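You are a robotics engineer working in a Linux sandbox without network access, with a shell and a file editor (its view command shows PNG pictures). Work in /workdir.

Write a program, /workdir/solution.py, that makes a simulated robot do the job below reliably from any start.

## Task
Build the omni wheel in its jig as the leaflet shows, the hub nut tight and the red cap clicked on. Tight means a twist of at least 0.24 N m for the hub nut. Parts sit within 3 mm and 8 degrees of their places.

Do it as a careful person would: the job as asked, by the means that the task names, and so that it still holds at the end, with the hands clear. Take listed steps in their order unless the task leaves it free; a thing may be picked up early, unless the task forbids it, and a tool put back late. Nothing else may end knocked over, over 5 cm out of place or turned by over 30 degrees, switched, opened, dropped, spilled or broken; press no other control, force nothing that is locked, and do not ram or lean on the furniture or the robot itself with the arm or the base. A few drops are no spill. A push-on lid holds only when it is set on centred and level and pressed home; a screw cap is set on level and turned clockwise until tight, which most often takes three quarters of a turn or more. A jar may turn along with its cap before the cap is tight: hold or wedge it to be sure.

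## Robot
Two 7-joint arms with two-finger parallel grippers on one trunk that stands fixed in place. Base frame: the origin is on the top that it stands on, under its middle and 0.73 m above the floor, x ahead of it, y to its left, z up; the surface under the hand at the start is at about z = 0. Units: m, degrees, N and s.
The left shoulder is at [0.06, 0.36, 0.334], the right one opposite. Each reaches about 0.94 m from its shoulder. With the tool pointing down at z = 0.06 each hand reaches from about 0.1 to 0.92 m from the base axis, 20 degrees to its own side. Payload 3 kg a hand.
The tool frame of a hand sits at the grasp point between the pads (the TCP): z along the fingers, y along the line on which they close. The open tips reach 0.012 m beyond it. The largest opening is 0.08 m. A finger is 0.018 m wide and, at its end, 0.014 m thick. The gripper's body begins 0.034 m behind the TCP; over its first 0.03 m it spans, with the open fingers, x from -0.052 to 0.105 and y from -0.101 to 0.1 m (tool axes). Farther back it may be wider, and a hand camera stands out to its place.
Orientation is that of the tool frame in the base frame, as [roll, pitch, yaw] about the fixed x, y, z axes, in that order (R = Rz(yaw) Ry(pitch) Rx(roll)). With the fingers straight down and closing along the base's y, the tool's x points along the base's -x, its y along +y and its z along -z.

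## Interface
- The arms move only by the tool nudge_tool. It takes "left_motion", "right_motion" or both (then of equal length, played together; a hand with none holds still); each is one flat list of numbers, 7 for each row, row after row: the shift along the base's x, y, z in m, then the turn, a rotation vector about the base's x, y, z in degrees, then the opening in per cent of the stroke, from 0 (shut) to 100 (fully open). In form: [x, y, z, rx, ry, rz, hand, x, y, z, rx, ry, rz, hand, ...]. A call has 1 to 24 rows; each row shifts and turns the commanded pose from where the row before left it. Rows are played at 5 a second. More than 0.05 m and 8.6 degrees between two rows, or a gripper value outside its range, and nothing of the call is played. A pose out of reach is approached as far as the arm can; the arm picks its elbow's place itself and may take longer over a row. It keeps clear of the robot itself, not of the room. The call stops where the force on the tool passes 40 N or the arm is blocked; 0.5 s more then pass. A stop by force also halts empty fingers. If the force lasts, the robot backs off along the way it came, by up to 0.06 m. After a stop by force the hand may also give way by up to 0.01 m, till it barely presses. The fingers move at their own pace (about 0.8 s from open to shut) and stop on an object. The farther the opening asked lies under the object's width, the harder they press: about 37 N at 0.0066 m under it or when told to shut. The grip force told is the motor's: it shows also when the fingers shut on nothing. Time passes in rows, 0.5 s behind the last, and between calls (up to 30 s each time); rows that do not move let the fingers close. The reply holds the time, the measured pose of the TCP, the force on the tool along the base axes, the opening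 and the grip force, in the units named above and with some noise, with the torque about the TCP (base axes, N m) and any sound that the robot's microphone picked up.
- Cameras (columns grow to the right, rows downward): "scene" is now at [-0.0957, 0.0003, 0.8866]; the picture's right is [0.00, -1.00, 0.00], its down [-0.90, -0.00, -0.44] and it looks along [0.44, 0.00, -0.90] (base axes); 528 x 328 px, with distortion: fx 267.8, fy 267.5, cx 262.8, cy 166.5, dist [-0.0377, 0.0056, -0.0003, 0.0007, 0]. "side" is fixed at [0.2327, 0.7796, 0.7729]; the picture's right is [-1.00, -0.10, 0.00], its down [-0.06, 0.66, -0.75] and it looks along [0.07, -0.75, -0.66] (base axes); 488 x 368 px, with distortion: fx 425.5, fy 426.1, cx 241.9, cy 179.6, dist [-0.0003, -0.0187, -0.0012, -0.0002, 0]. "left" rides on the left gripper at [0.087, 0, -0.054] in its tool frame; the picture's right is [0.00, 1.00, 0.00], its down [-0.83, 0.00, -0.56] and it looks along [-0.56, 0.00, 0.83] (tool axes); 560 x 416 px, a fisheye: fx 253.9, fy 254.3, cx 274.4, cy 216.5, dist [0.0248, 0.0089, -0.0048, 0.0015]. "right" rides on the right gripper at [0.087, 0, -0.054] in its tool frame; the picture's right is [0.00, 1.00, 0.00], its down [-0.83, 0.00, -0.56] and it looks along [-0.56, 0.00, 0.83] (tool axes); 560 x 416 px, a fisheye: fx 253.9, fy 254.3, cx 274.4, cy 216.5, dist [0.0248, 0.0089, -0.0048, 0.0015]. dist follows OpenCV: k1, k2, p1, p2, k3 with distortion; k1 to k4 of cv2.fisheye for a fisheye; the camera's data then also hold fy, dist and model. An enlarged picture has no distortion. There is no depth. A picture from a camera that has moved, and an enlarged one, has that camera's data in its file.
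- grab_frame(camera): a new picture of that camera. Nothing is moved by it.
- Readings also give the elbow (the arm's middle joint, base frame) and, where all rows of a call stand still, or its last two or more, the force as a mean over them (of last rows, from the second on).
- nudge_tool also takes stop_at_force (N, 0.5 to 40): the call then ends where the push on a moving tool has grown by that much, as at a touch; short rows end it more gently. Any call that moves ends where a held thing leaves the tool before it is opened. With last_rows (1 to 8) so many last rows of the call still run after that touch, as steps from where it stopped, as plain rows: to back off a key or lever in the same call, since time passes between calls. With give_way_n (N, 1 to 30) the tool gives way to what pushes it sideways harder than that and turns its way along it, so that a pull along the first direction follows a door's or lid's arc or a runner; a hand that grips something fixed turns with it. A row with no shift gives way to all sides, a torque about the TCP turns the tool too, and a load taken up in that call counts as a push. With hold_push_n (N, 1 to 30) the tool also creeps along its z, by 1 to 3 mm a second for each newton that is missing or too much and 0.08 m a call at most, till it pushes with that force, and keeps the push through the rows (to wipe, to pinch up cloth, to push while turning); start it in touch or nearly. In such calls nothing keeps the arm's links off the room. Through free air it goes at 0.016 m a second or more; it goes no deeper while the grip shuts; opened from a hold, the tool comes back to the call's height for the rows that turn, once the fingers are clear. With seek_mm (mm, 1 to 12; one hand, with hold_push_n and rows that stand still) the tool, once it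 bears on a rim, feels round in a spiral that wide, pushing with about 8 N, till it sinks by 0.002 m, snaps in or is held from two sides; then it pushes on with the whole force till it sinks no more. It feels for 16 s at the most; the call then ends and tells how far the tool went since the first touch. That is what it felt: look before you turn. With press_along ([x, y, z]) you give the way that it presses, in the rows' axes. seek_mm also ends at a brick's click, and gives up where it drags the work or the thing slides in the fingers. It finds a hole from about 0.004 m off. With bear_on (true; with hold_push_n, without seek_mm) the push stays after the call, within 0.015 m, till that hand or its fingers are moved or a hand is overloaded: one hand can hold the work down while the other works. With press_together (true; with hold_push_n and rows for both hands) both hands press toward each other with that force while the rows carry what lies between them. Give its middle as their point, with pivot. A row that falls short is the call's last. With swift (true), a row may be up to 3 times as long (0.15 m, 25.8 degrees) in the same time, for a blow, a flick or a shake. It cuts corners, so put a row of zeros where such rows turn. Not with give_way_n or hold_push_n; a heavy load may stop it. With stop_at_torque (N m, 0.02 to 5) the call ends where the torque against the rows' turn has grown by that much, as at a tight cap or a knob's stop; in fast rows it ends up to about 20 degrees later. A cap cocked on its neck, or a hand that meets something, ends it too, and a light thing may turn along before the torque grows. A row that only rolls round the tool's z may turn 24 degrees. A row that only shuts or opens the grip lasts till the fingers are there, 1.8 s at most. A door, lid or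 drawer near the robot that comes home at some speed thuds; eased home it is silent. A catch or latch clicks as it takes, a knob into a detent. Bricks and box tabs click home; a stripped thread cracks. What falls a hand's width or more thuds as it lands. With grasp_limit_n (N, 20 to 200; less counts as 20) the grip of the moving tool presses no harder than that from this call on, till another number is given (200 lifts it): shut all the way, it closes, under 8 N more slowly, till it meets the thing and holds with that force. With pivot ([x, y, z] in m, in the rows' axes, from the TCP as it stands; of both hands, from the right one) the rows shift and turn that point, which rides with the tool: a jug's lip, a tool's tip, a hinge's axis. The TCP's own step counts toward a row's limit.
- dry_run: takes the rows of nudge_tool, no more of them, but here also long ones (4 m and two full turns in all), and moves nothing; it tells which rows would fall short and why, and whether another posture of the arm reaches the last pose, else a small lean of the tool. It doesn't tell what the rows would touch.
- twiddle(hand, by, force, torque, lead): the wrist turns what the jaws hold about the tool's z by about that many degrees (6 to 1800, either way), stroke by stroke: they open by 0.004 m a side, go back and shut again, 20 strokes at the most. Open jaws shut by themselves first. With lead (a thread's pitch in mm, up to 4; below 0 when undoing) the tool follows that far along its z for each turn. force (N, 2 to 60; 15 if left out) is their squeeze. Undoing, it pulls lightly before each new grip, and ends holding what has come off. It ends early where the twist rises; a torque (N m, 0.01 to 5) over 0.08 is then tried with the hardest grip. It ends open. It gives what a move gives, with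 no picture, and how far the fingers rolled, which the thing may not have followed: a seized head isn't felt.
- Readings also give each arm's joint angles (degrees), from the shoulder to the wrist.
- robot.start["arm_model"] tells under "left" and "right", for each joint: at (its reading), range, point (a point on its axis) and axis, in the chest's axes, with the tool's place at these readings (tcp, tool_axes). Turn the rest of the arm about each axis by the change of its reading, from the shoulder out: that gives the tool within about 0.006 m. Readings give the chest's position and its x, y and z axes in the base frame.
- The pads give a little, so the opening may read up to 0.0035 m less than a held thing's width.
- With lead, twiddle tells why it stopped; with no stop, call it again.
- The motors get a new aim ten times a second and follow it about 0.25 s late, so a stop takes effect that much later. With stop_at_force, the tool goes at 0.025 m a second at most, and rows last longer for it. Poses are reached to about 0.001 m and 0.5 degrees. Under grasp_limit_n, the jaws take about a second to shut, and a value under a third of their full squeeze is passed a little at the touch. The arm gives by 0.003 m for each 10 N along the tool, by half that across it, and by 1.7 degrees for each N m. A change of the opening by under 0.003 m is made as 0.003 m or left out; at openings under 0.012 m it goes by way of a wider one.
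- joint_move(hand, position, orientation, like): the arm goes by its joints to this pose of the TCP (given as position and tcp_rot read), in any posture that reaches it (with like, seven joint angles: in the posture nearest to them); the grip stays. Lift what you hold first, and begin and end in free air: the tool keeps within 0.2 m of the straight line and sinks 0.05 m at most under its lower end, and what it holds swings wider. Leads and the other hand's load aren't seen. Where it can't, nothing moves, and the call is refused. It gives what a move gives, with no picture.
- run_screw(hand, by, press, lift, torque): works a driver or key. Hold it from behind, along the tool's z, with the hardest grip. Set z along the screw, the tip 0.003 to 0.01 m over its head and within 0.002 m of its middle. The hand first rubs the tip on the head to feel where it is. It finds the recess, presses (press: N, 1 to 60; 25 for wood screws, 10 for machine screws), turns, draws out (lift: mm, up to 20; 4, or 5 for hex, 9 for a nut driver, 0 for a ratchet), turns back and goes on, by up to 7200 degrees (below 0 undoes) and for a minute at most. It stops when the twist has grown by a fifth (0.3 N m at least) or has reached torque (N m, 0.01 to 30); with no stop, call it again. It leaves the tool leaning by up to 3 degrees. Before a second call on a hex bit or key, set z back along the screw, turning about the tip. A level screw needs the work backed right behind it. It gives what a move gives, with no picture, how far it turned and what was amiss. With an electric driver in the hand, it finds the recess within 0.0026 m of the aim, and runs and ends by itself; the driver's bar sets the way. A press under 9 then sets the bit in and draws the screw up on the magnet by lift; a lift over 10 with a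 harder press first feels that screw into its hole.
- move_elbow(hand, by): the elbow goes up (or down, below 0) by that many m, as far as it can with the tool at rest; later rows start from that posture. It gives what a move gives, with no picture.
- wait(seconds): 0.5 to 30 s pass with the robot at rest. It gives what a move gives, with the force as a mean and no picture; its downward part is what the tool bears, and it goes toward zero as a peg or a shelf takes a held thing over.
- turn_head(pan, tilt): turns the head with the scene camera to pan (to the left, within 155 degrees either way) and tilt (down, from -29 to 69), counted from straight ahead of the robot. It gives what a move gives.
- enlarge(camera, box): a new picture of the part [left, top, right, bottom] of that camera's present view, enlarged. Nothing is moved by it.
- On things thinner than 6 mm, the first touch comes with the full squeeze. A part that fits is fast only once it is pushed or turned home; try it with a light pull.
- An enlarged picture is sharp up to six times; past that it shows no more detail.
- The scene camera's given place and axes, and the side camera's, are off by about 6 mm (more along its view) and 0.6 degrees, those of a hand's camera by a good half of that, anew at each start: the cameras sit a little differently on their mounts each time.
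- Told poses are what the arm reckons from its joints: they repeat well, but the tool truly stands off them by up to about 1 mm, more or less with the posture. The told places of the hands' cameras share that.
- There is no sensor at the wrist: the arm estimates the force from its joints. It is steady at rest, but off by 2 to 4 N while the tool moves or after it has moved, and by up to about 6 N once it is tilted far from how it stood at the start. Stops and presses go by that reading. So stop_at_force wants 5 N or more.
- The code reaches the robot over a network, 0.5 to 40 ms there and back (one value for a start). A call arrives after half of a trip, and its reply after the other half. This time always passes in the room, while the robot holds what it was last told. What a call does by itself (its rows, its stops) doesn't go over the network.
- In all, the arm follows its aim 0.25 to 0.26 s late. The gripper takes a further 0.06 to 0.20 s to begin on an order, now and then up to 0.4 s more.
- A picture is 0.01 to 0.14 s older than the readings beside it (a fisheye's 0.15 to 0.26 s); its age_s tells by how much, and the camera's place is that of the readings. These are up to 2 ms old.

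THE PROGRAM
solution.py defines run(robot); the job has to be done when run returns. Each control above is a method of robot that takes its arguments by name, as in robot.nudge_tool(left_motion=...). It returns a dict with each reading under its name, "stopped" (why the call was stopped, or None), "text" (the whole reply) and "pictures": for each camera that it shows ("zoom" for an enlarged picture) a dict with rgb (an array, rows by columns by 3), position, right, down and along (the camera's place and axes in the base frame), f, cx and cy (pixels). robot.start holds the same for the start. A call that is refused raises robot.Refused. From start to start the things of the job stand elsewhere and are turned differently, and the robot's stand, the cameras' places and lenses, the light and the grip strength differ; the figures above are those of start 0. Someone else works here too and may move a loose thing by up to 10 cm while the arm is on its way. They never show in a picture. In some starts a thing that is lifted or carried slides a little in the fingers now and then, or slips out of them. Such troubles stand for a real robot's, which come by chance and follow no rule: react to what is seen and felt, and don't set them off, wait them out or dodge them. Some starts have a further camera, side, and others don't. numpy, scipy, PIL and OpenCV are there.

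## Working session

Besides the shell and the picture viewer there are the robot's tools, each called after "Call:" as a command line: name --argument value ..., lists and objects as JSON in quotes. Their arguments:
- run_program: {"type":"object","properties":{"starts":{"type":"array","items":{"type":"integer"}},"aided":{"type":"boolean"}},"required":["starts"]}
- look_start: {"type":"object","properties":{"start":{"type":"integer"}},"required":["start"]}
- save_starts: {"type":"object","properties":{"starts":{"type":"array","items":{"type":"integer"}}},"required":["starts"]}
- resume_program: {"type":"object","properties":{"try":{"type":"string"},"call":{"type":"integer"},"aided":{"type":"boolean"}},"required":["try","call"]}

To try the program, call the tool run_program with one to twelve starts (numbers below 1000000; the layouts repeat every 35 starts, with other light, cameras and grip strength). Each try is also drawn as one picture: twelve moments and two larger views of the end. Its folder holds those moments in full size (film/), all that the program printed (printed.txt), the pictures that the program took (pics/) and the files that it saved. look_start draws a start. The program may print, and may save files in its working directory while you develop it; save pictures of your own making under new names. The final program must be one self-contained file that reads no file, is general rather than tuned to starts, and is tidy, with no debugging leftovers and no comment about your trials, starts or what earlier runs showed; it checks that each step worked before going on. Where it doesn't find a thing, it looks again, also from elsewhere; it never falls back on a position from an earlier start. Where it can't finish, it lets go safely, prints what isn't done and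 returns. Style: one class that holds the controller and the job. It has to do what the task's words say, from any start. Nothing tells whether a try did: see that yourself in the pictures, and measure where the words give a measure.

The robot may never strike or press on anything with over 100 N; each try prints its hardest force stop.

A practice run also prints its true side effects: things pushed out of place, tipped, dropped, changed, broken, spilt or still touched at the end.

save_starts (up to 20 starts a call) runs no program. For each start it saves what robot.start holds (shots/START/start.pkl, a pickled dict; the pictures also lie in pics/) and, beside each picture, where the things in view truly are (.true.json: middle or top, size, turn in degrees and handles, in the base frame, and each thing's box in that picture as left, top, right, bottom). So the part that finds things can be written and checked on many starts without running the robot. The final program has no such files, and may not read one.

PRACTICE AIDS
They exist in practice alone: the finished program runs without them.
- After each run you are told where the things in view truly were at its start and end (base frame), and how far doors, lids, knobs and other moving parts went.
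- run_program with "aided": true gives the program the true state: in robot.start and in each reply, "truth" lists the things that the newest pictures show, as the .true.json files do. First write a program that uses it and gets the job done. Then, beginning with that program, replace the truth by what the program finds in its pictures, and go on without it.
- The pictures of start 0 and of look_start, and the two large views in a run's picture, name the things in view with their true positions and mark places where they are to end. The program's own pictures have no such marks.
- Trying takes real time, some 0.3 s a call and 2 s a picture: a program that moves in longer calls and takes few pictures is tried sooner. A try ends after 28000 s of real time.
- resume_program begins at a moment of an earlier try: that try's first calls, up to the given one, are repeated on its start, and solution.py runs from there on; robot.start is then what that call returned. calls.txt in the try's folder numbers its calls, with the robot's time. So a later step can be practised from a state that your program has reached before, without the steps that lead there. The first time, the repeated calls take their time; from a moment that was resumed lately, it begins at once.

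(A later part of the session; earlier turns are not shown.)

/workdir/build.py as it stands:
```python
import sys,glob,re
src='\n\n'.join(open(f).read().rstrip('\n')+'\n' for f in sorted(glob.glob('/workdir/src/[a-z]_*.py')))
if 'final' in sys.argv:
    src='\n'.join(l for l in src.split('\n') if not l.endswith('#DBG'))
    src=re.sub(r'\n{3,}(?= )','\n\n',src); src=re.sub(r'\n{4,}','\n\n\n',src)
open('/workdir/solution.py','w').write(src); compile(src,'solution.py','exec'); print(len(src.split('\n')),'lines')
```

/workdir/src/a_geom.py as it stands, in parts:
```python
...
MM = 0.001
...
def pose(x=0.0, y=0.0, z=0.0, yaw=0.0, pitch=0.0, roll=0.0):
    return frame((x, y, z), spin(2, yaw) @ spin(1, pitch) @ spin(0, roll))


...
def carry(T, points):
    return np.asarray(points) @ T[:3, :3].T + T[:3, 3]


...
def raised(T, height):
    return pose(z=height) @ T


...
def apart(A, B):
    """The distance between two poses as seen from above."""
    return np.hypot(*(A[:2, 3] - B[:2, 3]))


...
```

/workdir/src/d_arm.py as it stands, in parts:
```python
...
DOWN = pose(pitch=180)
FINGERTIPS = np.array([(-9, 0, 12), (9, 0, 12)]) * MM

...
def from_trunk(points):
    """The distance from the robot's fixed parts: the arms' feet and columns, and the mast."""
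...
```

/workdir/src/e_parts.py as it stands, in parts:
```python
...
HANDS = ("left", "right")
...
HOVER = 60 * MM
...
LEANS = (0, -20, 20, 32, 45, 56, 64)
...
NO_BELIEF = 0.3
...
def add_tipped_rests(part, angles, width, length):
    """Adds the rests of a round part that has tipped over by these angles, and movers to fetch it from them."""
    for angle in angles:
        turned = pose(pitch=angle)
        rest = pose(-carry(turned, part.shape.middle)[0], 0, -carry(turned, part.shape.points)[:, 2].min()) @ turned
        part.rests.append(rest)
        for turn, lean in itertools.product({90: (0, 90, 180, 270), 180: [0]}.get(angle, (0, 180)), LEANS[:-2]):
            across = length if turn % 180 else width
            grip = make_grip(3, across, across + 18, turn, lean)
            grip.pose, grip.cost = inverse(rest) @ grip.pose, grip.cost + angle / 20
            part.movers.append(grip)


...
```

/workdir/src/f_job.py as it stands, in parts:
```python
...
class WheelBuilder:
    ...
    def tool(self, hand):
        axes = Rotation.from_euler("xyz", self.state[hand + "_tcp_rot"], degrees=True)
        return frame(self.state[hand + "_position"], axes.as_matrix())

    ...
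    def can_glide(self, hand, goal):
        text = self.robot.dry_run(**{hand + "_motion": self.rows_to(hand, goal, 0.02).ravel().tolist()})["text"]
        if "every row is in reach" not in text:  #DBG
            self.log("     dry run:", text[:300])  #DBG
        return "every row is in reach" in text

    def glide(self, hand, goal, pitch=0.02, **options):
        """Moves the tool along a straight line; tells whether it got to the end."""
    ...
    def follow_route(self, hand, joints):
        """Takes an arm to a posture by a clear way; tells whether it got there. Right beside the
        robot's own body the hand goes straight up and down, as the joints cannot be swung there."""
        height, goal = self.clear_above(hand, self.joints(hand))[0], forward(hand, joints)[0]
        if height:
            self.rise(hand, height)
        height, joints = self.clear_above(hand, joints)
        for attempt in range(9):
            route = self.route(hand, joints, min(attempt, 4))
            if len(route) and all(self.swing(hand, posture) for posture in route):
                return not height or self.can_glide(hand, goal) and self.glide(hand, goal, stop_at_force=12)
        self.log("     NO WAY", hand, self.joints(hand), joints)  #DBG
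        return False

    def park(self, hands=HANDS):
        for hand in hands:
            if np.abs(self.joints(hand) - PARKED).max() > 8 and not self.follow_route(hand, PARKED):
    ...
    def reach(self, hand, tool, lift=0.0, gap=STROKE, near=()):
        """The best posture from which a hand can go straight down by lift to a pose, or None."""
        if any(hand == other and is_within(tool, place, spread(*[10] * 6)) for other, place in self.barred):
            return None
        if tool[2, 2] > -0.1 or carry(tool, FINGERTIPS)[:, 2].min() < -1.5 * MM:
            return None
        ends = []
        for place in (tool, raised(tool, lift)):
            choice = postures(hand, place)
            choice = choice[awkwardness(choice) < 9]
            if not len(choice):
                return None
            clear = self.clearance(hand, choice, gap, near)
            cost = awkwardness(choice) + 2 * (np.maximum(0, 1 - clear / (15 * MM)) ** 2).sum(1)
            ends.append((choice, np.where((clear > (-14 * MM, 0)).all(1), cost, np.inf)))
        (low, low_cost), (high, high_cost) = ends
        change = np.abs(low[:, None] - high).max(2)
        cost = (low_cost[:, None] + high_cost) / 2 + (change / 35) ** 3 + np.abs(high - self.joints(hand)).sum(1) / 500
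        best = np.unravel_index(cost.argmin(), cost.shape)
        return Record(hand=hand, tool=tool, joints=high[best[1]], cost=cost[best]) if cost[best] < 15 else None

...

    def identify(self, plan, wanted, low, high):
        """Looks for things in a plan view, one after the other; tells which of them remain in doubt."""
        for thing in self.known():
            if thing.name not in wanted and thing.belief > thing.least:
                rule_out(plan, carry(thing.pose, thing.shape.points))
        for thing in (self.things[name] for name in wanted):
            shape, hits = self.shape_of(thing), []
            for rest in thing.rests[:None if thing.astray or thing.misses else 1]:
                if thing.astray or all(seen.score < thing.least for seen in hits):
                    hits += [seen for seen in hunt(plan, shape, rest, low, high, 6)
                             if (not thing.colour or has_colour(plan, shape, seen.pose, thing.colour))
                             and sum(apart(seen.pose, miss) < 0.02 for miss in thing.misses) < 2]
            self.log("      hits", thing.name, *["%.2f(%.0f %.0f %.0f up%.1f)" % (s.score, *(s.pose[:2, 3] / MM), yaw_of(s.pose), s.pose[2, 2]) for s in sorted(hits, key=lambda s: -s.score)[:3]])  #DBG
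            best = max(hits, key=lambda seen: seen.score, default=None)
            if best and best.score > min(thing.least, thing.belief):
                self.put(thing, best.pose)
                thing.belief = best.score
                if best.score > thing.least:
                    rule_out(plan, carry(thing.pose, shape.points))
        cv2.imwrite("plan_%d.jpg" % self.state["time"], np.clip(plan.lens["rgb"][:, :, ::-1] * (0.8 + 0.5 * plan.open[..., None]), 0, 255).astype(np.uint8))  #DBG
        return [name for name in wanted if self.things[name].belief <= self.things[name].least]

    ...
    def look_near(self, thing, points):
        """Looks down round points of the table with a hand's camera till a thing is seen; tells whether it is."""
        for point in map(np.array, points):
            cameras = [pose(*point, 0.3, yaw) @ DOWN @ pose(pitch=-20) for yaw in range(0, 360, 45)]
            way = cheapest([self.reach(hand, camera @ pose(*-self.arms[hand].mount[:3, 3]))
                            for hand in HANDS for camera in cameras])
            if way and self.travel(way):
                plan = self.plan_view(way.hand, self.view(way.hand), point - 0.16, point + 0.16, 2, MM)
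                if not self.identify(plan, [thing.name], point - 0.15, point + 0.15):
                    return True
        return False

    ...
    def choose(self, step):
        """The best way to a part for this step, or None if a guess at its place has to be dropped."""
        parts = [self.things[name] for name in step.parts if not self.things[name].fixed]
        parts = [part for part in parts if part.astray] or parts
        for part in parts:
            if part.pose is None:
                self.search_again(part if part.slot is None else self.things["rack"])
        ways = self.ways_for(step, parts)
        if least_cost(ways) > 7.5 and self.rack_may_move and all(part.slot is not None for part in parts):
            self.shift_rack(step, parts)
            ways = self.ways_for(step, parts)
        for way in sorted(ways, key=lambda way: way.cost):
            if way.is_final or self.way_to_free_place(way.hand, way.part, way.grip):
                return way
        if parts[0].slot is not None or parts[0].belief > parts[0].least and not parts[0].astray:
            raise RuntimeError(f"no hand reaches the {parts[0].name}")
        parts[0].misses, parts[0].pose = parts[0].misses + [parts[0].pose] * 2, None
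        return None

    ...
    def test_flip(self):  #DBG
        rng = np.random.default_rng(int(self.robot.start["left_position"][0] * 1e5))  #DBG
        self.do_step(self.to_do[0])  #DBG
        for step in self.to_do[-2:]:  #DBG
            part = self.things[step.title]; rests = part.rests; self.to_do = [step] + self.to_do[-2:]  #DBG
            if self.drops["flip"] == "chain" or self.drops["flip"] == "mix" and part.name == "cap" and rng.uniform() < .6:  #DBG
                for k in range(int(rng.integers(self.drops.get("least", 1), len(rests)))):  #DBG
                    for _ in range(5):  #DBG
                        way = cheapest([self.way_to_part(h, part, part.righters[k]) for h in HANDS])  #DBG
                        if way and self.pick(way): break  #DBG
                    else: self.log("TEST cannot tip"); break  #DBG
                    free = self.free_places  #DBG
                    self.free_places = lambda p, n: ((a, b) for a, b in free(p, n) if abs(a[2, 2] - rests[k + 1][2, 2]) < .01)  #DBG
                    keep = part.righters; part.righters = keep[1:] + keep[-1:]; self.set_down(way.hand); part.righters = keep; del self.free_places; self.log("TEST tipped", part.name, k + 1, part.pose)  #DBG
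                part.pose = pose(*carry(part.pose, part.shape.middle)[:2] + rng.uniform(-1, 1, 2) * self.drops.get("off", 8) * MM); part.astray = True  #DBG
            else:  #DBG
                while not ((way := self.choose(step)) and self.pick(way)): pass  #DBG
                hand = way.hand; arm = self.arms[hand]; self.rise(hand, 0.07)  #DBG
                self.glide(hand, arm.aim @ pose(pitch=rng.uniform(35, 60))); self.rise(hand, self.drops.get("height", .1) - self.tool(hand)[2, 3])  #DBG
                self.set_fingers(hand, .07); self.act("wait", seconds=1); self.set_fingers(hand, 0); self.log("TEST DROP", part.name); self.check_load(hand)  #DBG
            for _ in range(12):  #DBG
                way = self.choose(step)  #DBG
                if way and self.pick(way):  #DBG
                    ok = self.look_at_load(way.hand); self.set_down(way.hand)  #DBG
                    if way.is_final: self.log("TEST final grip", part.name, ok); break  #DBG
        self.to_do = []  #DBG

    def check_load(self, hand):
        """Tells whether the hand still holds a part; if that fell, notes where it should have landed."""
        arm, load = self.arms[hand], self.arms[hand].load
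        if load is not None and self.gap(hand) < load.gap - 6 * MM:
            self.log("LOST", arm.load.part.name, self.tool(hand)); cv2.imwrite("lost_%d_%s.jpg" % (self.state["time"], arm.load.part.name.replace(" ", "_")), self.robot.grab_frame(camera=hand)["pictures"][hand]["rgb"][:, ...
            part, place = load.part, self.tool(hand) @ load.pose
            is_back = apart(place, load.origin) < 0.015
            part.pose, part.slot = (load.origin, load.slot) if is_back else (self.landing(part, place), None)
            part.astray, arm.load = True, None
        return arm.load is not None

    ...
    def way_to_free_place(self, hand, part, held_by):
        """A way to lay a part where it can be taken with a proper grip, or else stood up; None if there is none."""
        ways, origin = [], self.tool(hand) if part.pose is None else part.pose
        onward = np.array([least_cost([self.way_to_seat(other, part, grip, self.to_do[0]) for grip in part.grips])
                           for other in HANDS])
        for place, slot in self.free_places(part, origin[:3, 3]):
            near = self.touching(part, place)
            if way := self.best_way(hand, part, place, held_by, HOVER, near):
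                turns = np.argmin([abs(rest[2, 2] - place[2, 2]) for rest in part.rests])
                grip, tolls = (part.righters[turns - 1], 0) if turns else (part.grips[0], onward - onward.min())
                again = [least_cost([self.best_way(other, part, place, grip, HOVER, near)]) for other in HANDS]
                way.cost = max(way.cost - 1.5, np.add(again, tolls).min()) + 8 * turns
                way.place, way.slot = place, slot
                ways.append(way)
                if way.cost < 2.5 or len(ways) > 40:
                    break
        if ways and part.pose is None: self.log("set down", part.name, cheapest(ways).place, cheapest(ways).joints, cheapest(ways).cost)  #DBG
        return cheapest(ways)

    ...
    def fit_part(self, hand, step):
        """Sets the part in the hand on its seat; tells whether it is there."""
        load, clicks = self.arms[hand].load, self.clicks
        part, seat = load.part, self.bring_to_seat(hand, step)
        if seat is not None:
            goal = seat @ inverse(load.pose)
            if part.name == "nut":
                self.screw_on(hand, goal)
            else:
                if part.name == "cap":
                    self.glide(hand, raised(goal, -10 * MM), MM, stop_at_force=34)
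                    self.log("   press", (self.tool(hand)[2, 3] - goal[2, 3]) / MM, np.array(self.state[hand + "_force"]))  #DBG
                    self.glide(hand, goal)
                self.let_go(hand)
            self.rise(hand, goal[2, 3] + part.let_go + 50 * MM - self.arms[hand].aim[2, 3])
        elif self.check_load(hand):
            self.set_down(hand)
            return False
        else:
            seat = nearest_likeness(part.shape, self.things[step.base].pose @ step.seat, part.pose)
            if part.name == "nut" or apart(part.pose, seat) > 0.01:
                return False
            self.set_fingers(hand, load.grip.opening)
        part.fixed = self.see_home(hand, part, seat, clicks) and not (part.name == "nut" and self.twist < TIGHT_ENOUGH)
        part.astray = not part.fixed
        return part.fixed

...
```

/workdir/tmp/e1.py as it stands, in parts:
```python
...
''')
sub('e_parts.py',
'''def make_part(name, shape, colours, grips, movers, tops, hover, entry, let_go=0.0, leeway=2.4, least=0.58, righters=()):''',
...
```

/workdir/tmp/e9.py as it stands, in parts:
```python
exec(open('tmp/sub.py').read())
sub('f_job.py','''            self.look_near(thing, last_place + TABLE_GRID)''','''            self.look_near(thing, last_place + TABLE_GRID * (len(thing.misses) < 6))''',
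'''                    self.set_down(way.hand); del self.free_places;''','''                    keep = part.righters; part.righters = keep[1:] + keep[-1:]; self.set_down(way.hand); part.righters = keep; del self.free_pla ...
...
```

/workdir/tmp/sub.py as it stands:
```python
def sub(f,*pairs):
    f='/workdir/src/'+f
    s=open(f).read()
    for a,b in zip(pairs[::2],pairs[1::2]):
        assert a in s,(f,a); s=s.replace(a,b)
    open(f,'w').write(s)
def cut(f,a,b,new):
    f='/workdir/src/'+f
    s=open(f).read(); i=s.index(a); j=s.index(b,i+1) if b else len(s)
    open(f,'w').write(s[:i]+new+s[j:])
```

```bash
cd /workdir && cp -r src old/src8 && python3 - <<'E'
exec(open('tmp/sub.py').read())
sub('f_job.py',
'@ DOWN @ pose(pitch=-20) for yaw', '@ DOWN @ pose(pitch=20) for yaw',
'''                             and sum(apart(seen.pose, miss) < 0.02 for miss in thing.misses) < 2]
''','''                             and sum(apart(seen.pose, miss) < 0.02 for miss in thing.misses) < 2
                             and (rest is thing.rests[0] or self.is_in_bounds(carry(seen.pose, shape.middle)))]
''',
'''    def identify(self, plan, wanted, low, high):''',
'''    def is_in_bounds(self, point):
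        """Whether a point is off the robot's feet and not far from where the job's things were laid out."""
        return from_trunk(point) > 0 and cv2.pointPolygonTest(self.table, point[:2], True) > -0.12

    def identify(self, plan, wanted, low, high):''',
'''                return not height or self.can_glide(hand, goal) and self.glide(hand, goal, stop_at_force=12)
''','''                return not height or self.can_glide(hand, goal) and self.glide(hand, goal, stop_at_force=12)
            if "passed its limit" in str(self.state["stopped"]):
                self.glide(hand, raised(self.arms[hand].aim, HOVER), stop_at_force=12)
                if attempt:
                    break
''',
'''        """Takes an arm to a posture by a clear way; tells whether it got there. Right beside the
        robot's own body the hand goes straight up and down, as the joints cannot be swung there."""''',
'''        """Takes an arm to a posture by a clear way; tells whether it got there. Right beside the robot's
        own body, where the joints cannot be swung, and after a bump, the hand goes straight up or down."""''',
'''        if tool[2, 2] > -0.1 or carry(tool, FINGERTIPS)[:, 2].min() < -1.5 * MM:''',
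'''        if tool[2, 2] > -0.1 or carry(tool, FINGERTIPS * (MM, gap, MM))[:, 2].min() < -1.5 * MM:''',
'''parts[0].belief > parts[0].least and not parts[0].astray:''','''parts[0].belief > parts[0].least + 0.12 * parts[0].astray:''',
'''            part.astray, arm.load = True, None
''','''            part.astray, part.belief, arm.load = True, NO_BELIEF, None
''',
'''        part.astray = not part.fixed
''','''        part.astray, part.belief = not part.fixed, 1.0 if part.fixed else NO_BELIEF
''',
'''                           for other in HANDS])
        for place, slot in self.free_places''','''                           for other in HANDS]) * all(held_by is not grip for grip in part.righters)
        for place, slot in self.free_places''',
'''            part = self.things[step.title]; rests = part.rests; self.to_do = [step] + self.to_do[-2:]  #DBG
''','''            part = self.things[step.title]; rests = part.rests; self.to_do = [step] + self.to_do[-2:]  #DBG
            if part.name == "cap": step.base, step.seat = "hub", pose(z=95 * MM)  #DBG
''')
sub('d_arm.py','FINGERTIPS = np.array([(-9, 0, 12), (9, 0, 12)]) * MM','FINGERTIPS = np.array(list(itertools.product((-9, 9), (-0.5, 0.5), [12])))  # x and z in mm, y in gaps')
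sub('e_parts.py','''itertools.product({90: (0, 90, 180, 270), 180: [0]}.get(angle, (0, 180)), LEANS[:-2]):
            across = length if turn % 180 else width''','''itertools.product(range(0, 360, {90: 90, 180: 360}.get(angle, 45)), LEANS[:-2]):
            across = length if angle == 90 and turn % 180 else width''')
E
cat tmp/fake.py | head -120; cat tmp/all.sh
```

```text
"""kinematic fake: python3 tmp/fake.py layouts... [move=N]"""
import sys,pickle,time,glob,os,copy
os.chdir('/workdir')
for f in sorted(glob.glob('/workdir/src/[a-z]_*.py')): exec(open(f).read())
LAY=pickle.load(open('tmp/layouts.pkl','rb'))
LAY[22].setdefault('nut',pose(.13,-.49))
os.makedirs('/tmp/fk',exist_ok=True); os.chdir('/tmp/fk')
class Fake:
    class Refused(Exception): pass
    def __init__(s,lay):
        s.start=pickle.load(open(f'/workdir/shots/{lay}/start.pkl','rb')); s.q={h:np.array(s.start[h+'_joint angles']) for h in HANDS}; s.g={h:.08 for h in HANDS}; s.t=0
        s.T=make_things(); s.P=dict(LAY[lay]); s.held={h:None for h in HANDS}; s.notes=[]
        for n in ROLLERS: s.P[n]=s.P['rack']@s.T[n].slot
        s.start={**s.start,**s.reply()}
    def reply(s,**k):
        d=dict(time=s.t,stopped=None,text='every row is in reach')
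        for h in HANDS:
            T=forward(h,s.q[h])[0]
            if s.held[h] and s.held[h][0]=='rack':
                for n in ROLLERS:
                    if s.P[n][2,3]<.022: s.P[n]=T@s.held[h][1]@inverse(s.P['rack'])@s.P[n]
            if s.held[h]: s.P[s.held[h][0]]=T@s.held[h][1]
            d.update({h+'_position':T[:3,3],h+'_tcp_rot':Rotation.from_matrix(T[:3,:3]).as_euler('xyz',degrees=True),h+'_joint angles':s.q[h],h+'_finger_gap':s.g[h],h+'_gripper_force':0.,h+'_force':[0,0,0.],h+'_ft_torque':[0,0,0.]})
        d.update(k); return d
    def wait(s,seconds): s.t+=seconds; return s.reply()
    def turn_head(s,**k): return s.reply()
    def grab_frame(s,**k): return s.reply()
    def dry_run(s,**k): return s.reply()
    def joint_move(s,hand,position,orientation,like): s.t+=1+np.abs(s.q[hand]-like).max()/60; s.q[hand]=np.array(like); return s.reply()
    def nudge_tool(s,left_motion=None,right_motion=None,**k):
        h='left' if left_motion else 'right'; R=np.reshape(left_motion or right_motion,(-1,7)); T=forward(h,s.q[h])[0]
        for r in R:
            T=frame(T[:3,3]+r[:3],Rotation.from_rotvec(r[3:6],degrees=True).as_matrix()@T[:3,:3]); s.t+=.2
            if np.abs(r[:6]).max()>1e-6:
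                C=np.concatenate([postures(h,T),solve_arm(h,T,s.q[h][6]+np.linspace(-3,3,13)).reshape(-1,7)]); C=C[((C>LOWEST)&(C<HIGHEST)).all(1)]
                c=np.abs(C-s.q[h]).max(1) if len(C) else np.array([999])
                if c.min()>25: s.notes.append('jump%d@%s'%(c.min(),T[:3,3].round(2)))
                if len(C): s.q[h]=C[c.argmin()]
        s.t+=.5; o=R[-1,6]*.0008
        if s.held[h] and o>s.g[h]:
            n=s.held[h][0]; s.held[h]=None; s.P[n]=raised(s.P[n],-s.fall(n))
        if not s.held[h]:
            s.g[h]=o
            if o==0:
                for n,t in s.T.items():
                    for g in getattr(t,'grips',[])+getattr(t,'movers',[]):
                        if any(is_within(L@g.pose,T,spread(3,3,3,4,4,16 if not t.shape.period else 4)) for L in likenesses(t.shape,s.P[n])):
                            s.held[h]=(n,inverse(T)@s.P[n]); s.g[h]=g.width-.001
        return s.reply()
    def fall(s,n): return getattr(s.T[n],'let_go',0) if s.P[n][2,3]>.022 else min(0,carry(s.P[n],s.T[n].shape.points)[:,2].min())
def solve_mount(S,g): return np.zeros(6),g,4
class B(WheelBuilder):
    def dump(s,k):
        if k==0 and hasattr(s.robot,'later'):
            for st in s.to_do[:-2]:
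                t=next(s.things[n] for n in st.parts if not s.things[n].fixed); t.pose=s.robot.P[t.name]=s.things[st.base].pose@st.seat; t.fixed=True; t.slot=None
            del s.to_do[:-2]
            for n,p in s.robot.later.items(): s.robot.P[n]=p; s.things[n].pose=p; s.things[n].astray=True
    def log(s,*w):
        if w[0] in('pick','set down','FAILED','fit'): s.ev.append(w)
        if w[0]=='FAILED': print('   FAILED',w[1],{n:(p[:2,3].round(3).tolist(),round(yaw_of(p))) for n,p in s.robot.P.items() if n in str(w[1])},file=sys.stderr)
        if VERB: WheelBuilder.log(s,*w)
    def measure(s,hand,thing,prior,span,sigma):
        box=box_round(s.view(hand),carry(prior,thing.shape.points),4*MM+span[:3].max())
        if box is None: raise RuntimeError('not facing '+thing.name)
        p=nearest_likeness(thing.shape,s.robot.P[thing.name],prior); ok=apart(p,prior)<span[:3].max()*1.5+.002
        return Record(pose=p if ok else prior,score=.8 if ok else .1,cover=1,information=None,picture=Record(tool=s.tool(hand),camera=pose()))
    def survey(s,wanted):
        s.park()
        for n in wanted: s.put(s.things[n],s.robot.P[n]); s.things[n].belief=1
        return []
    def tell_rest(s,hand,part,seen): return seen
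    def look_near(s,t,p): s.put(t,s.robot.P[t.name]); t.belief=1; return True
    def screw_on(s,hand,goal): s.glide(hand,goal); s.let_go(hand); s.twist=1
    def see_home(s,hand,part,seat,c): part.pose=seat; return True
    def press_on(s,hand,goal): s.glide(hand,goal); s.let_go(hand); return True
    def set_down(s,hand): return WheelBuilder.set_down(s,hand)
def shove(F,rng,n=None):
    n=n or rng.choice([n for n in F.P if n not in ROLLERS+['jig','leaflet','rack']])
    for k in range(200):
        a=rng.uniform(0,360); p=pose(*(rng.uniform(.05,.1)*spin(2,a)[:2,0]))@F.P[n]; pts=carry(p,F.T[n].shape.points)
        if from_trunk(pts).min()>-.01 and p[0,3]>0 and all(F.T[m].shape.distance(carry(inverse(q),pts)).min()>.008 for m,q in F.P.items() if m!=n):
            F.P[n]=p; return f'{n}->{p[:2,3].round(2)}'
VERB='v' in sys.argv
if __name__=='__main__':
  for a in sys.argv[1:]:
    if not a.isdigit(): continue
    t0=time.process_time(); F=Fake(int(a)%35); mv=''
    if int(a)>=350: rng=np.random.default_rng(int(a)); mv=[shove(F,rng,n) for n in list(F.P) if n not in ROLLERS+['jig','leaflet','rack']]; mv=''
    elif int(a)>=35: rng=np.random.default_rng(int(a)); mv=[shove(F,rng) for k in range(3)]
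    if 'flip' in sys.argv:
        rng=np.random.default_rng(int(a))
        for n in ('nut','cap'):
            for k in range(500):
                p=pose(*(F.P[n][:2,3]+rng.uniform(0,1)*(F.P['jig'][:2,3]-F.P[n][:2,3])+rng.normal(0,.04,2)),0,rng.uniform(0,360))@F.T[n].rests[rng.integers(1,len(F.T[n].rests))]; pts=carry(p,F.T[n].shape.points)
                if from_trunk(pts).min()>0 and all(F.T[m].shape.distance(carry(inverse(q),pts)).min()>.002 for m,q in F.P.items() if m in('jig','rack','leaflet','nut') and m!=n): break
            F.later=getattr(F,'later',{}); F.later[n]=p
        mv=[(n,p[:2,3].round(2).tolist(),p[2,2].round(1).item()) for n,p in F.later.items()]
    b=B(F); b.ev=[]
    import io,contextlib
    with contextlib.redirect_stdout(io.StringIO()) as o: b.build()
    print(a,'%.0fs cpu%.0f'%(F.t,time.process_time()-t0),o.getvalue()[:75].strip(),mv,[(e[0][0],e[1],e[2][0] if e[0]!='set down' else '',round(float(e[-1]),1)) for e in b.ev if e[0]=='set down' or e[0]!='FAILED' and e[-1]>3.5],F.notes,flush=True)
cd /workdir; a=$1; b=$2
(python3 tmp/fake.py $(seq $a 2 $b) > tmp/f0.txt 2>&1 &  python3 tmp/fake.py $(seq $((a+1)) 2 $b) > tmp/f1.txt 2>&1; wait)
sort -n tmp/f0.txt tmp/f1.txt | sed "s/The wheel is built./OK/; s/[',]//g; s/carrier/ca/g; s/cover/co/g; s/yellow /y/g; s/blue /b/g; s/roller /r/g; s/\[\]//g"
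```

```bash
cd /workdir && mv tmp/drop.json tmp/drop_off.json && export OMP_NUM_THREADS=1 && (timeout 560 python3 tmp/fake.py flip $(seq 0 2 34) > tmp/f0.txt 2>&1 & timeout 560 python3 tmp/fake.py flip $(seq 1 2 33) > tmp/f1.txt 2>&1; wait); cat tmp/f0.txt tmp/f1.txt | sed "s/The wheel is built.*N m./OK/; s/[',]//g" | cut -c1-260
```

```text
0 180s cpu27 OK [(nut [0.37 -0.11] 0.0) (cap [0.33 -0.1] 0.0)] [(p nut r 10.3) (s nut  8.7) (p nut r 10.6) (s nut  0.4) (p cap l 11.7) (s cap  8.7) (p cap l 10.9) (s cap  0.5)] []
2 185s cpu40 OK [(nut [0.56 0.05] -0.8) (cap [0.28 -0.14] 0.0)] [(p nut r 12.1) (s nut  8.6) (p nut r 10.9) (s nut  0.4) (p cap l 11.2) (s cap  8.9) (p cap l 10.8) (s cap  0.4)] []
4 221s cpu112 OK [(nut [0.18 -0.15] -0.8) (cap [0.38 -0.24] -1.0)] [(p nut l 15.8) (s nut  16.8) (p nut r 13.8) (s nut  8.7) (p nut r 13.1) (s nut  0.3) (p cap l 13.8) (s cap  10.5) (p cap l 11.3) (s cap  0.3)] []
   FAILED no hand reaches the cap {cap: ([0.427 -0.157] -136)}
   FAILED no hand reaches the cap {cap: ([0.427 -0.157] -136)}
   FAILED no hand reaches the cap {cap: ([0.427 -0.157] -136)}
   FAILED no hand reaches the cap {cap: ([0.427 -0.157] -136)}
6 139s cpu100 Setback: no hand reaches the cap.
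Setback: no hand reaches the cap.
Setback [(nut [0.22 -0.3] -1.0) (cap [0.43 -0.16] -1.0)] [(p nut l 14.3) (s nut  16.7) (p nut l 13.9) (s nut  9.1) (p nut r 13.1) (s nut  0.4)] []
   FAILED no hand reaches the cap {cap: ([0.309 -0.126] -147)}
   FAILED no hand reaches the cap {cap: ([0.309 -0.126] -147)}
   FAILED no hand reaches the cap {cap: ([0.309 -0.126] -147)}
   FAILED no hand reaches the cap {cap: ([0.309 -0.126] -147)}
8 137s cpu41 Setback: no hand reaches the cap.
Setback: no hand reaches the cap.
Setback [(nut [0.39 -0.07] -0.8) (cap [0.31 -0.13] 0.0)] [(p nut l 13.1) (s nut  16.6) (p nut l 13.5) (s nut  8.7) (p nut r 12.7) (s nut  0.7)] []
10 212s cpu115 OK [(nut [0.21 0.0] -0.8) (cap [0.45 -0.15] -1.0)] [(p nut r 16.2) (s nut  16.8) (p nut r 13.6) (s nut  8.3) (p nut r 12.7) (s nut  0.4) (p cap l 14.1) (s cap  10.9) (p cap l 11.6) (s cap  0.3)] []
12 194s cpu31 OK [(nut [0.33 -0.02] -0.8) (cap [0.34 -0.03] 0.0)] [(p nut l 12.7) (s nut  16.4) (p nut l 13.5) (s nut  8.8) (p nut l 12.6) (s nut  0.3) (p cap l 9.1) (s cap  0.3)] []
1 164s cpu18 OK [(nut [0.18 -0.04] 0.0) (cap [0.45 -0.26] 0.0)] [(p nut l 10.3) (s nut  8.4) (p nut l 10.5) (s nut  0.5) (p cap l 8.9) (s cap  0.8)] []
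3 203s cpu81 OK [(nut [0.07 -0.2] 0.0) (cap [0.45 -0.37] -1.0)] [(p nut l 14.8) (s nut  8.9) (p nut r 10.9) (s nut  0.4) (p cap r 13.6) (s cap  9.1) (p cap l 11.1) (s cap  0.9)] [jump29@[ 0.32 -0.09  0.11]]
5 159s cpu20 OK [(nut [0.37 -0.22] 0.0) (cap [0.32 -0.1] 0.0)] [(p nut r 8.8) (s nut  0.3) (p cap r 10.1) (s cap  9.0) (p cap l 11.0) (s cap  0.7)] []
7 218s cpu88 OK [(nut [0.43 -0.06] -1.0) (cap [0.41 -0.27] 0.0)] [(p nut l 14.4) (s nut  16.2) (p nut l 13.3) (s nut  8.7) (p nut r 12.7) (s nut  0.3) (p cap r 9.9) (s cap  8.9) (p cap r 10.7) (s cap  0.2)] []
9 201s cpu98 OK [(nut [0.35 0.01] -0.8) (cap [0.41 -0.01] -1.0)] [(p nut l 12.5) (s nut  8.5) (p nut l 10.6) (s nut  0.3) (p cap l 14.2) (s cap  9.6) (p cap r 11.6) (s cap  0.3)] [jump999@[ 0.36 -0.12  0.02]]
11 182s cpu26 OK [(nut [0.22 -0.1] -0.8) (cap [0.56 -0.01] 0.0)] [(p nut l 12.6) (s nut  9.2) (p nut r 11.2) (s nut  0.4) (p cap r 11.7) (s cap  9.0) (p cap r 11.0) (s cap  0.3)] []
13 222s cpu143 OK [(nut [0.24 -0.08] 0.0) (cap [0.5 -0.22] -1.0)] [(p nut l 10.6) (s nut  8.9) (p nut r 10.9) (s nut  0.3) (p cap r 16.2) (s cap  17.1) (p cap r 15.0) (s cap  9.5) (p cap r 13.9) (s cap  8.9) (p cap r 14.7) (s cap  0.2)] []
```

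```bash
cd /workdir && echo '{"flip":"drop","height":0.13}' > tmp/drop.json && python3 build.py && python3 -c "import ast;ast.parse(open('solution.py').read())"
```

```text
1863 lines
```

Call:
run_program --starts '[280,287,289,293,295,298,299,300]'

```text
start 280: the program ran to its end; ended at 431 s after 279 calls; force stops 0; side effects: none; picture: runs/040_start280/film.png
truly, at the start (base frame, m): wheel hub middle [0.284, -0.353, 0.046], turned -147.0 degrees; roller carrier middle [0.174, 0.083, 0.008], turned -142.0 degrees; wheel roller middle [0.145, -0.107, 0.02], turned -61.0 degrees; wheel roller middle [0.17, -0.153, 0.02], turned -61.0 degrees; wheel roller middle [0.195, -0.199, 0.02], turned -61.0 degrees; wheel roller middle [0.22, -0.244, 0.02], turned -61.0 degrees; carrier cover middle [0.331, 0.131, 0.01], turned -104.0 degrees; roller carrier middle [0.269, 0.277, 0.008], turned -58.0 degrees; wheel roller middle [0.212, -0.071, 0.02], turned -61.0 degrees; wheel roller middle [0.237, -0.117, 0.02], turned -61.0 degrees; wheel roller middle [0.262, -0.162, 0.02], turned -61.0 degrees; wheel roller middle [0.287, -0.208, 0.02], turned -61.0 degrees; carrier cover middle [0.529, 0.32, 0.01], turned -109.0 degrees; hub nut middle [0.489, -0.351, 0.011], turned -76.0 degrees; hub cap middle [0.43, -0.284, 0.007], turned 52.0 degrees; wheel leaflet middle [0.618, -0.02, 0.133], turned -85.0 degrees
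truly, at the end (base frame, m): wheel hub middle [0.33, 0.0, 0.054], turned -90.0 degrees; roller carrier middle [0.174, 0.083, 0.008], turned -142.0 degrees; wheel roller middle [0.145, -0.107, 0.02], turned -61.0 degrees; wheel roller middle [0.17, -0.153, 0.02], turned -61.0 degrees; wheel roller middle [0.195, -0.199, 0.02], turned -61.0 degrees; wheel roller middle [0.22, -0.244, 0.02], turned -61.0 degrees; carrier cover middle [0.331, 0.131, 0.01], turned -104.0 degrees; roller carrier middle [0.269, 0.277, 0.008], turned -58.0 degrees; wheel roller middle [0.212, -0.071, 0.02], turned -61.0 degrees; wheel roller middle [0.237, -0.117, 0.02], turned -61.0 degrees; wheel roller middle [0.262, -0.162, 0.02], turned -61.0 degrees; wheel roller middle [0.287, -0.208, 0.02], turned -61.0 degrees; carrier cover middle [0.529, 0.32, 0.01], turned -109.0 degrees; hub nut middle [0.32, -0.361, 0.011], turned -83.0 degrees; hub cap middle [0.441, -0.3, 0.007], turned 131.0 degrees
truly, parts that move: second right window handle turns from 0 (shut) to 90 (open) degrees: 0 at the start, 0 to 0 on the way, 0 at the end; second left window handle turns from 0 (shut) to 90 (open) degrees: 0 at the start, 0 to 0 on the way, 0 at the end
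The wheel is built; the nut bore a twist of 0.00 N m.

start 287: the program ran to its end; ended at 676 s after 440 calls; force stops 0; side effects: none; picture: runs/040_start287/film.png
truly, at the start (base frame, m): wheel hub middle [0.476, -0.412, 0.046], turned -72.0 degrees; roller carrier middle [0.139, 0.007, 0.008], turned 54.0 degrees; wheel roller middle [0.281, -0.235, 0.02], turned -95.0 degrees; wheel roller middle [0.276, -0.287, 0.02], turned -95.0 degrees; wheel roller middle [0.272, -0.339, 0.02], turned -95.0 degrees; wheel roller middle [0.268, -0.39, 0.02], turned -95.0 degrees; carrier cover middle [0.086, 0.161, 0.01], turned 50.0 degrees; roller carrier middle [0.379, 0.061, 0.008], turned 176.0 degrees; wheel roller middle [0.356, -0.241, 0.02], turned -95.0 degrees; wheel roller middle [0.352, -0.293, 0.02], turned -95.0 degrees; wheel roller middle [0.348, -0.345, 0.02], turned -95.0 degrees; wheel roller middle [0.344, -0.397, 0.02], turned -95.0 degrees; carrier cover middle [0.372, 0.236, 0.01], turned 169.0 degrees; hub nut middle [0.473, -0.062, 0.011], turned -44.0 degrees; hub cap middle [0.441, -0.348, 0.007], turned 120.0 degrees; wheel leaflet middle [0.645, -0.1, 0.133], turned -87.0 degrees
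truly, at the end (base frame, m): wheel hub middle [0.33, -0.1, 0.054], turned -1.0 degrees; roller carrier middle [0.139, 0.007, 0.008], turned 54.0 degrees; wheel roller middle [0.277, -0.235, 0.02], turned -95.0 degrees; wheel roller middle [0.273, -0.287, 0.02], turned -95.0 degrees; wheel roller middle [0.269, -0.339, 0.02], turned -95.0 degrees; wheel roller middle [0.264, -0.391, 0.02], turned -95.0 degrees; carrier cover middle [0.086, 0.161, 0.01], turned 50.0 degrees; roller carrier middle [0.379, 0.061, 0.008], turned 176.0 degrees; wheel roller middle [0.353, -0.241, 0.02], turned -95.0 degrees; wheel roller middle [0.348, -0.293, 0.02], turned -95.0 degrees; wheel roller middle [0.344, -0.345, 0.02], turned -95.0 degrees; wheel roller middle [0.34, -0.397, 0.02], turned -95.0 degrees; carrier cover middle [0.372, 0.236, 0.01], turned 169.0 degrees; hub nut middle [0.241, 0.1, 0.011], turned 164.0 degrees; hub cap middle [0.461, -0.379, 0.007], turned 60.0 degrees
truly, parts that move: second left window handle turns from 0 (shut) to 90 (open) degrees: 0 at the start, 0 to 0 on the way, 0 at the end
The wheel is built; the nut bore a twist of 0.00 N m.

start 289: the program ran to its end; ended at 390 s after 267 calls; force stops 0; side effects: none; picture: runs/040_start289/film.png
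truly, at the start (base frame, m): wheel hub middle [0.432, -0.216, 0.046], turned -108.0 degrees; roller carrier middle [0.139, 0.152, 0.008], turned 139.0 degrees; wheel roller middle [0.16, -0.043, 0.02], turned -100.0 degrees; wheel roller middle [0.151, -0.094, 0.02], turned -100.0 degrees; wheel roller middle [0.143, -0.145, 0.02], turned -100.0 degrees; wheel roller middle [0.134, -0.197, 0.02], turned -100.0 degrees; carrier cover middle [0.364, 0.259, 0.01], turned 146.0 degrees; roller carrier middle [0.222, 0.496, 0.008], turned 135.0 degrees; wheel roller middle [0.235, -0.056, 0.02], turned -100.0 degrees; wheel roller middle [0.226, -0.107, 0.02], turned -100.0 degrees; wheel roller middle [0.218, -0.158, 0.02], turned -100.0 degrees; wheel roller middle [0.209, -0.209, 0.02], turned -100.0 degrees; carrier cover middle [0.381, 0.41, 0.01], turned -162.0 degrees; hub nut middle [0.358, -0.22, 0.011], turned 29.0 degrees; hub cap middle [0.352, -0.041, 0.007], turned -112.0 degrees; wheel leaflet middle [0.607, 0.085, 0.133], turned -93.0 degrees
truly, at the end (base frame, m): wheel hub middle [0.33, 0.1, 0.054], turned -90.0 degrees; roller carrier middle [0.139, 0.152, 0.008], turned 139.0 degrees; wheel roller middle [0.16, -0.043, 0.02], turned -100.0 degrees; wheel roller middle [0.151, -0.094, 0.02], turned -100.0 degrees; wheel roller middle [0.143, -0.145, 0.02], turned -100.0 degrees; wheel roller middle [0.134, -0.197, 0.02], turned -100.0 degrees; carrier cover middle [0.364, 0.259, 0.01], turned 146.0 degrees; roller carrier middle [0.222, 0.496, 0.008], turned 135.0 degrees; wheel roller middle [0.235, -0.056, 0.02], turned -100.0 degrees; wheel roller middle [0.226, -0.107, 0.02], turned -100.0 degrees; wheel roller middle [0.217, -0.158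, 0.02], turned -100.0 degrees; wheel roller middle [0.209, -0.209, 0.02], turned -100.0 degrees; carrier cover middle [0.381, 0.41, 0.01], turned -162.0 degrees; hub nut middle [0.36, -0.14, 0.011], turned 36.0 degrees; hub cap middle [0.42, -0.221, 0.007], turned -163.0 degrees
The wheel is built; the nut bore a twist of 0.00 N m.

start 293: the program ran to its end; ended at 1389 s after 1047 calls; force stops 0; side effects: none; picture: runs/040_start293/film.png
truly, at the start (base frame, m): wheel hub middle [0.414, -0.498, 0.046], turned -132.0 degrees; roller carrier middle [0.4, 0.048, 0.008], turned 57.0 degrees; wheel roller middle [0.321, -0.224, 0.02], turned -94.0 degrees; wheel roller middle [0.317, -0.275, 0.02], turned -94.0 degrees; wheel roller middle [0.314, -0.327, 0.02], turned -94.0 degrees; wheel roller middle [0.31, -0.379, 0.02], turned -94.0 degrees; carrier cover middle [0.161, -0.07, 0.01], turned 169.0 degrees; roller carrier middle [0.245, 0.267, 0.008], turned 26.0 degrees; wheel roller middle [0.397, -0.229, 0.02], turned -94.0 degrees; wheel roller middle [0.393, -0.281, 0.02], turned -94.0 degrees; wheel roller middle [0.39, -0.333, 0.02], turned -94.0 degrees; wheel roller middle [0.386, -0.384, 0.02], turned -94.0 degrees; carrier cover middle [0.532, 0.197, 0.01], turned 88.0 degrees; hub nut middle [0.454, -0.14, 0.011], turned -171.0 degrees; hub cap middle [0.524, -0.48, 0.007], turned 175.0 degrees; wheel leaflet middle [0.616, -0.152, 0.133], turned -83.0 degrees
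truly, at the end (base frame, m): wheel hub middle [0.33, -0.1, 0.054], turned -90.0 degrees; roller carrier middle [0.4, 0.048, 0.008], turned 57.0 degrees; wheel roller middle [0.321, -0.224, 0.02], turned -94.0 degrees; wheel roller middle [0.317, -0.275, 0.02], turned -94.0 degrees; wheel roller middle [0.314, -0.327, 0.02], turned -94.0 degrees; wheel roller middle [0.31, -0.379, 0.02], turned -94.0 degrees; carrier cover middle [0.161, -0.07, 0.01], turned 169.0 degrees; roller carrier middle [0.245, 0.267, 0.008], turned 26.0 degrees; wheel roller middle [0.397, -0.229, 0.02], turned -94.0 degrees; wheel roller middle [0.393, -0.281, 0.02], turned -94.0 degrees; wheel roller middle [0.39, -0.333, 0.02], turned -94.0 degrees; wheel roller middle [0.386, -0.384, 0.02], turned -94.0 degrees; carrier cover middle [0.532, 0.197, 0.01], turned 88.0 degrees; hub nut middle [0.356, -0.11, 0.036], turned -169.0 degrees; hub cap middle [0.48, -0.479, 0.007], turned -177.0 degrees
truly, parts that move: second right window sash turns from 0 (shut) to 80 (open) degrees: 0 at the start, 0 to 0 on the way, 0 at the end; second left window sash turns from 0 (shut) to 80 (open) degrees: 0 at the start, 0 to 0 on the way, 0 at the end
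The wheel is built; the nut bore a twist of 0.00 N m.

start 295: the program ran to its end; ended at 489 s after 322 calls; force stops 0; side effects: none; picture: runs/040_start295/film.png
truly, at the start (base frame, m): wheel hub middle [0.438, -0.267, 0.046], turned -124.0 degrees; roller carrier middle [0.171, 0.048, 0.008], turned 121.0 degrees; wheel roller middle [0.21, -0.156, 0.02], turned -67.0 degrees; wheel roller middle [0.23, -0.204, 0.02], turned -67.0 degrees; wheel roller middle [0.251, -0.252, 0.02], turned -67.0 degrees; wheel roller middle [0.271, -0.3, 0.02], turned -67.0 degrees; carrier cover middle [0.368, 0.183, 0.01], turned 113.0 degrees; roller carrier middle [0.21, 0.257, 0.008], turned 137.0 degrees; wheel roller middle [0.28, -0.126, 0.02], turned -67.0 degrees; wheel roller middle [0.3, -0.174, 0.02], turned -67.0 degrees; wheel roller middle [0.321, -0.222, 0.02], turned -67.0 degrees; wheel roller middle [0.341, -0.27, 0.02], turned -67.0 degrees; carrier cover middle [0.515, 0.314, 0.01], turned 102.0 degrees; hub nut middle [0.486, -0.054, 0.011], turned -115.0 degrees; hub cap middle [0.522, -0.263, 0.007], turned 32.0 degrees; wheel leaflet middle [0.642, -0.007, 0.133], turned -93.0 degrees
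truly, at the end (base frame, m): wheel hub middle [0.33, 0.0, 0.054], turned -90.0 degrees; roller carrier middle [0.171, 0.048, 0.008], turned 121.0 degrees; wheel roller middle [0.21, -0.156, 0.02], turned -67.0 degrees; wheel roller middle [0.23, -0.204, 0.02], turned -67.0 degrees; wheel roller middle [0.251, -0.252, 0.02], turned -67.0 degrees; wheel roller middle [0.271, -0.3, 0.02], turned -67.0 degrees; carrier cover middle [0.368, 0.183, 0.01], turned 113.0 degrees; roller carrier middle [0.21, 0.257, 0.008], turned 137.0 degrees; wheel roller middle [0.28, -0.126, 0.02], turned -67.0 degrees; wheel roller middle [0.3, -0.174, 0.02], turned -67.0 degrees; wheel roller middle [0.321, -0.222, 0.02], turned -67.0 degrees; wheel roller middle [0.341, -0.27, 0.02], turned -67.0 degrees; carrier cover middle [0.515, 0.314, 0.01], turned 102.0 degrees; hub nut middle [0.24, 0.14, 0.011], turned 134.0 degrees; hub cap middle [0.398, -0.17, 0.007], turned -116.0 degrees
The wheel is built; the nut bore a twist of 0.00 N m.

start 298: the program ran to its end; ended at 627 s after 351 calls; force stops 0; side effects: none; picture: runs/040_start298/film.png
truly, at the start (base frame, m): wheel hub middle [0.429, -0.162, 0.046], turned -55.0 degrees; roller carrier middle [0.181, 0.043, 0.008], turned -100.0 degrees; wheel roller middle [0.261, -0.114, 0.02], turned -92.0 degrees; wheel roller middle [0.259, -0.166, 0.02], turned -92.0 degrees; wheel roller middle [0.258, -0.218, 0.02], turned -92.0 degrees; wheel roller middle [0.256, -0.27, 0.02], turned -92.0 degrees; carrier cover middle [0.316, 0.246, 0.01], turned -42.0 degrees; roller carrier middle [0.24, 0.402, 0.008], turned -152.0 degrees; wheel roller middle [0.337, -0.117, 0.02], turned -92.0 degrees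; wheel roller middle [0.335, -0.169, 0.02], turned -92.0 degrees; wheel roller middle [0.334, -0.221, 0.02], turned -92.0 degrees; wheel roller middle [0.332, -0.273, 0.02], turned -92.0 degrees; carrier cover middle [0.491, 0.221, 0.01], turned 12.0 degrees; hub nut middle [0.356, 0.103, 0.011], turned -177.0 degrees; hub cap middle [0.326, -0.386, 0.007], turned 26.0 degrees; wheel leaflet middle [0.611, -0.095, 0.133], turned -97.0 degrees
truly, at the end (base frame, m): wheel hub middle [0.33, 0.0, 0.054], turned 0.0 degrees; roller carrier middle [0.181, 0.043, 0.008], turned -100.0 degrees; wheel roller middle [0.261, -0.114, 0.02], turned -92.0 degrees; wheel roller middle [0.259, -0.166, 0.02], turned -92.0 degrees; wheel roller middle [0.258, -0.218, 0.02], turned -92.0 degrees; wheel roller middle [0.256, -0.27, 0.02], turned -92.0 degrees; carrier cover middle [0.316, 0.246, 0.01], turned -42.0 degrees; roller carrier middle [0.24, 0.402, 0.008], turned -152.0 degrees; wheel roller middle [0.337, -0.117, 0.02], turned -92.0 degrees; wheel roller middle [0.335, -0.169, 0.02], turned -92.0 degrees; wheel roller middle [0.334, -0.221, 0.02], turned -92.0 degrees; wheel roller middle [0.332, -0.273, 0.02], turned -92.0 degrees; carrier cover middle [0.491, 0.221, 0.01], turned 12.0 degrees; hub nut middle [0.388, -0.022, 0.027], turned -177.0 degrees; hub cap middle [0.16, -0.12, 0.007], turned 56.0 degrees
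The wheel is built; the nut bore a twist of 0.00 N m.

start 299: the program ran to its end; ended at 557 s after 354 calls; force stops 0; side effects: none; picture: runs/040_start299/film.png
truly, at the start (base frame, m): wheel hub middle [0.198, -0.039, 0.046], turned -26.0 degrees; roller carrier middle [0.165, 0.143, 0.008], turned -104.0 degrees; wheel roller middle [0.224, -0.164, 0.02], turned -97.0 degrees; wheel roller middle [0.218, -0.215, 0.02], turned -97.0 degrees; wheel roller middle [0.212, -0.267, 0.02], turned -97.0 degrees; wheel roller middle [0.206, -0.319, 0.02], turned -97.0 degrees; carrier cover middle [0.377, 0.16, 0.01], turned 116.0 degrees; roller carrier middle [0.286, 0.322, 0.008], turned -57.0 degrees; wheel roller middle [0.3, -0.173, 0.02], turned -97.0 degrees; wheel roller middle [0.294, -0.224, 0.02], turned -97.0 degrees; wheel roller middle [0.287, -0.276, 0.02], turned -97.0 degrees; wheel roller middle [0.281, -0.328, 0.02], turned -97.0 degrees; carrier cover middle [0.531, 0.236, 0.01], turned -93.0 degrees; hub nut middle [0.444, -0.296, 0.011], turned 149.0 degrees; hub cap middle [0.284, -0.411, 0.007], turned -173.0 degrees; wheel leaflet middle [0.623, -0.101, 0.133], turned -96.0 degrees
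truly, at the end (base frame, m): wheel hub middle [0.33, -0.05, 0.054], turned 0.0 degrees; roller carrier middle [0.165, 0.143, 0.008], turned -104.0 degrees; wheel roller middle [0.224, -0.164, 0.02], turned -97.0 degrees; wheel roller middle [0.218, -0.215, 0.02], turned -97.0 degrees; wheel roller middle [0.212, -0.267, 0.02], turned -97.0 degrees; wheel roller middle [0.206, -0.319, 0.02], turned -97.0 degrees; carrier cover middle [0.377, 0.16, 0.01], turned 116.0 degrees; roller carrier middle [0.286, 0.322, 0.008], turned -57.0 degrees; wheel roller middle [0.3, -0.173, 0.02], turned -97.0 degrees; wheel roller middle [0.294, -0.224, 0.02], turned -97.0 degrees; wheel roller middle [0.287, -0.276, 0.02], turned -97.0 degrees; wheel roller middle [0.281, -0.328, 0.02], turned -97.0 degrees; carrier cover middle [0.531, 0.236, 0.01], turned -93.0 degrees; hub nut middle [0.401, -0.2, 0.011], turned 45.0 degrees; hub cap middle [0.183, -0.001, 0.007], turned 114.0 degrees
The wheel is built; the nut bore a twist of 0.00 N m.

start 300: the program ran to its end; ended at 575 s after 379 calls; force stops 0; side effects: none; picture: runs/040_start300/film.png
truly, at the start (base frame, m): wheel hub middle [0.446, -0.103, 0.046], turned 93.0 degrees; roller carrier middle [0.168, 0.145, 0.008], turned -61.0 degrees; wheel roller middle [0.231, -0.053, 0.02], turned -114.0 degrees; wheel roller middle [0.21, -0.1, 0.02], turned -114.0 degrees; wheel roller middle [0.19, -0.148, 0.02], turned -114.0 degrees; wheel roller middle [0.169, -0.196, 0.02], turned -114.0 degrees; carrier cover middle [0.328, 0.257, 0.01], turned 14.0 degrees; roller carrier middle [0.224, 0.414, 0.008], turned 2.0 degrees; wheel roller middle [0.301, -0.083, 0.02], turned -114.0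 degrees; wheel roller middle [0.28, -0.131, 0.02], turned -114.0 degrees; wheel roller middle [0.259, -0.179, 0.02], turned -114.0 degrees; wheel roller middle [0.238, -0.226, 0.02], turned -114.0 degrees; carrier cover middle [0.379, 0.484, 0.01], turned -22.0 degrees; hub nut middle [0.416, -0.18, 0.011], turned -87.0 degrees; hub cap middle [0.569, -0.17, 0.007], turned -145.0 degrees; wheel leaflet middle [0.609, 0.109, 0.133], turned -86.0 degrees
truly, at the end (base frame, m): wheel hub middle [0.33, 0.1, 0.054], turned 89.0 degrees; roller carrier middle [0.168, 0.145, 0.008], turned -61.0 degrees; wheel roller middle [0.231, -0.053, 0.02], turned -114.0 degrees; wheel roller middle [0.21, -0.1, 0.02], turned -114.0 degrees; wheel roller middle [0.189, -0.148, 0.02], turned -114.0 degrees; wheel roller middle [0.169, -0.196, 0.02], turned -114.0 degrees; carrier cover middle [0.328, 0.257, 0.01], turned 14.0 degrees; roller carrier middle [0.224, 0.414, 0.008], turned 2.0 degrees; wheel roller middle [0.301, -0.083, 0.02], turned -114.0 degrees; wheel roller middle [0.28, -0.131, 0.02], turned -114.0 degrees; wheel roller middle [0.259, -0.178, 0.02], turned -114.0 degrees; wheel roller middle [0.238, -0.226, 0.02], turned -114.0 degrees; carrier cover middle [0.379, 0.484, 0.01], turned -22.0 degrees; hub nut middle [0.421, -0.2, 0.011], turned 135.0 degrees; hub cap middle [0.32, -0.281, 0.007], turned -43.0 degrees
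The wheel is built; the nut bore a twist of 0.00 N m.
```

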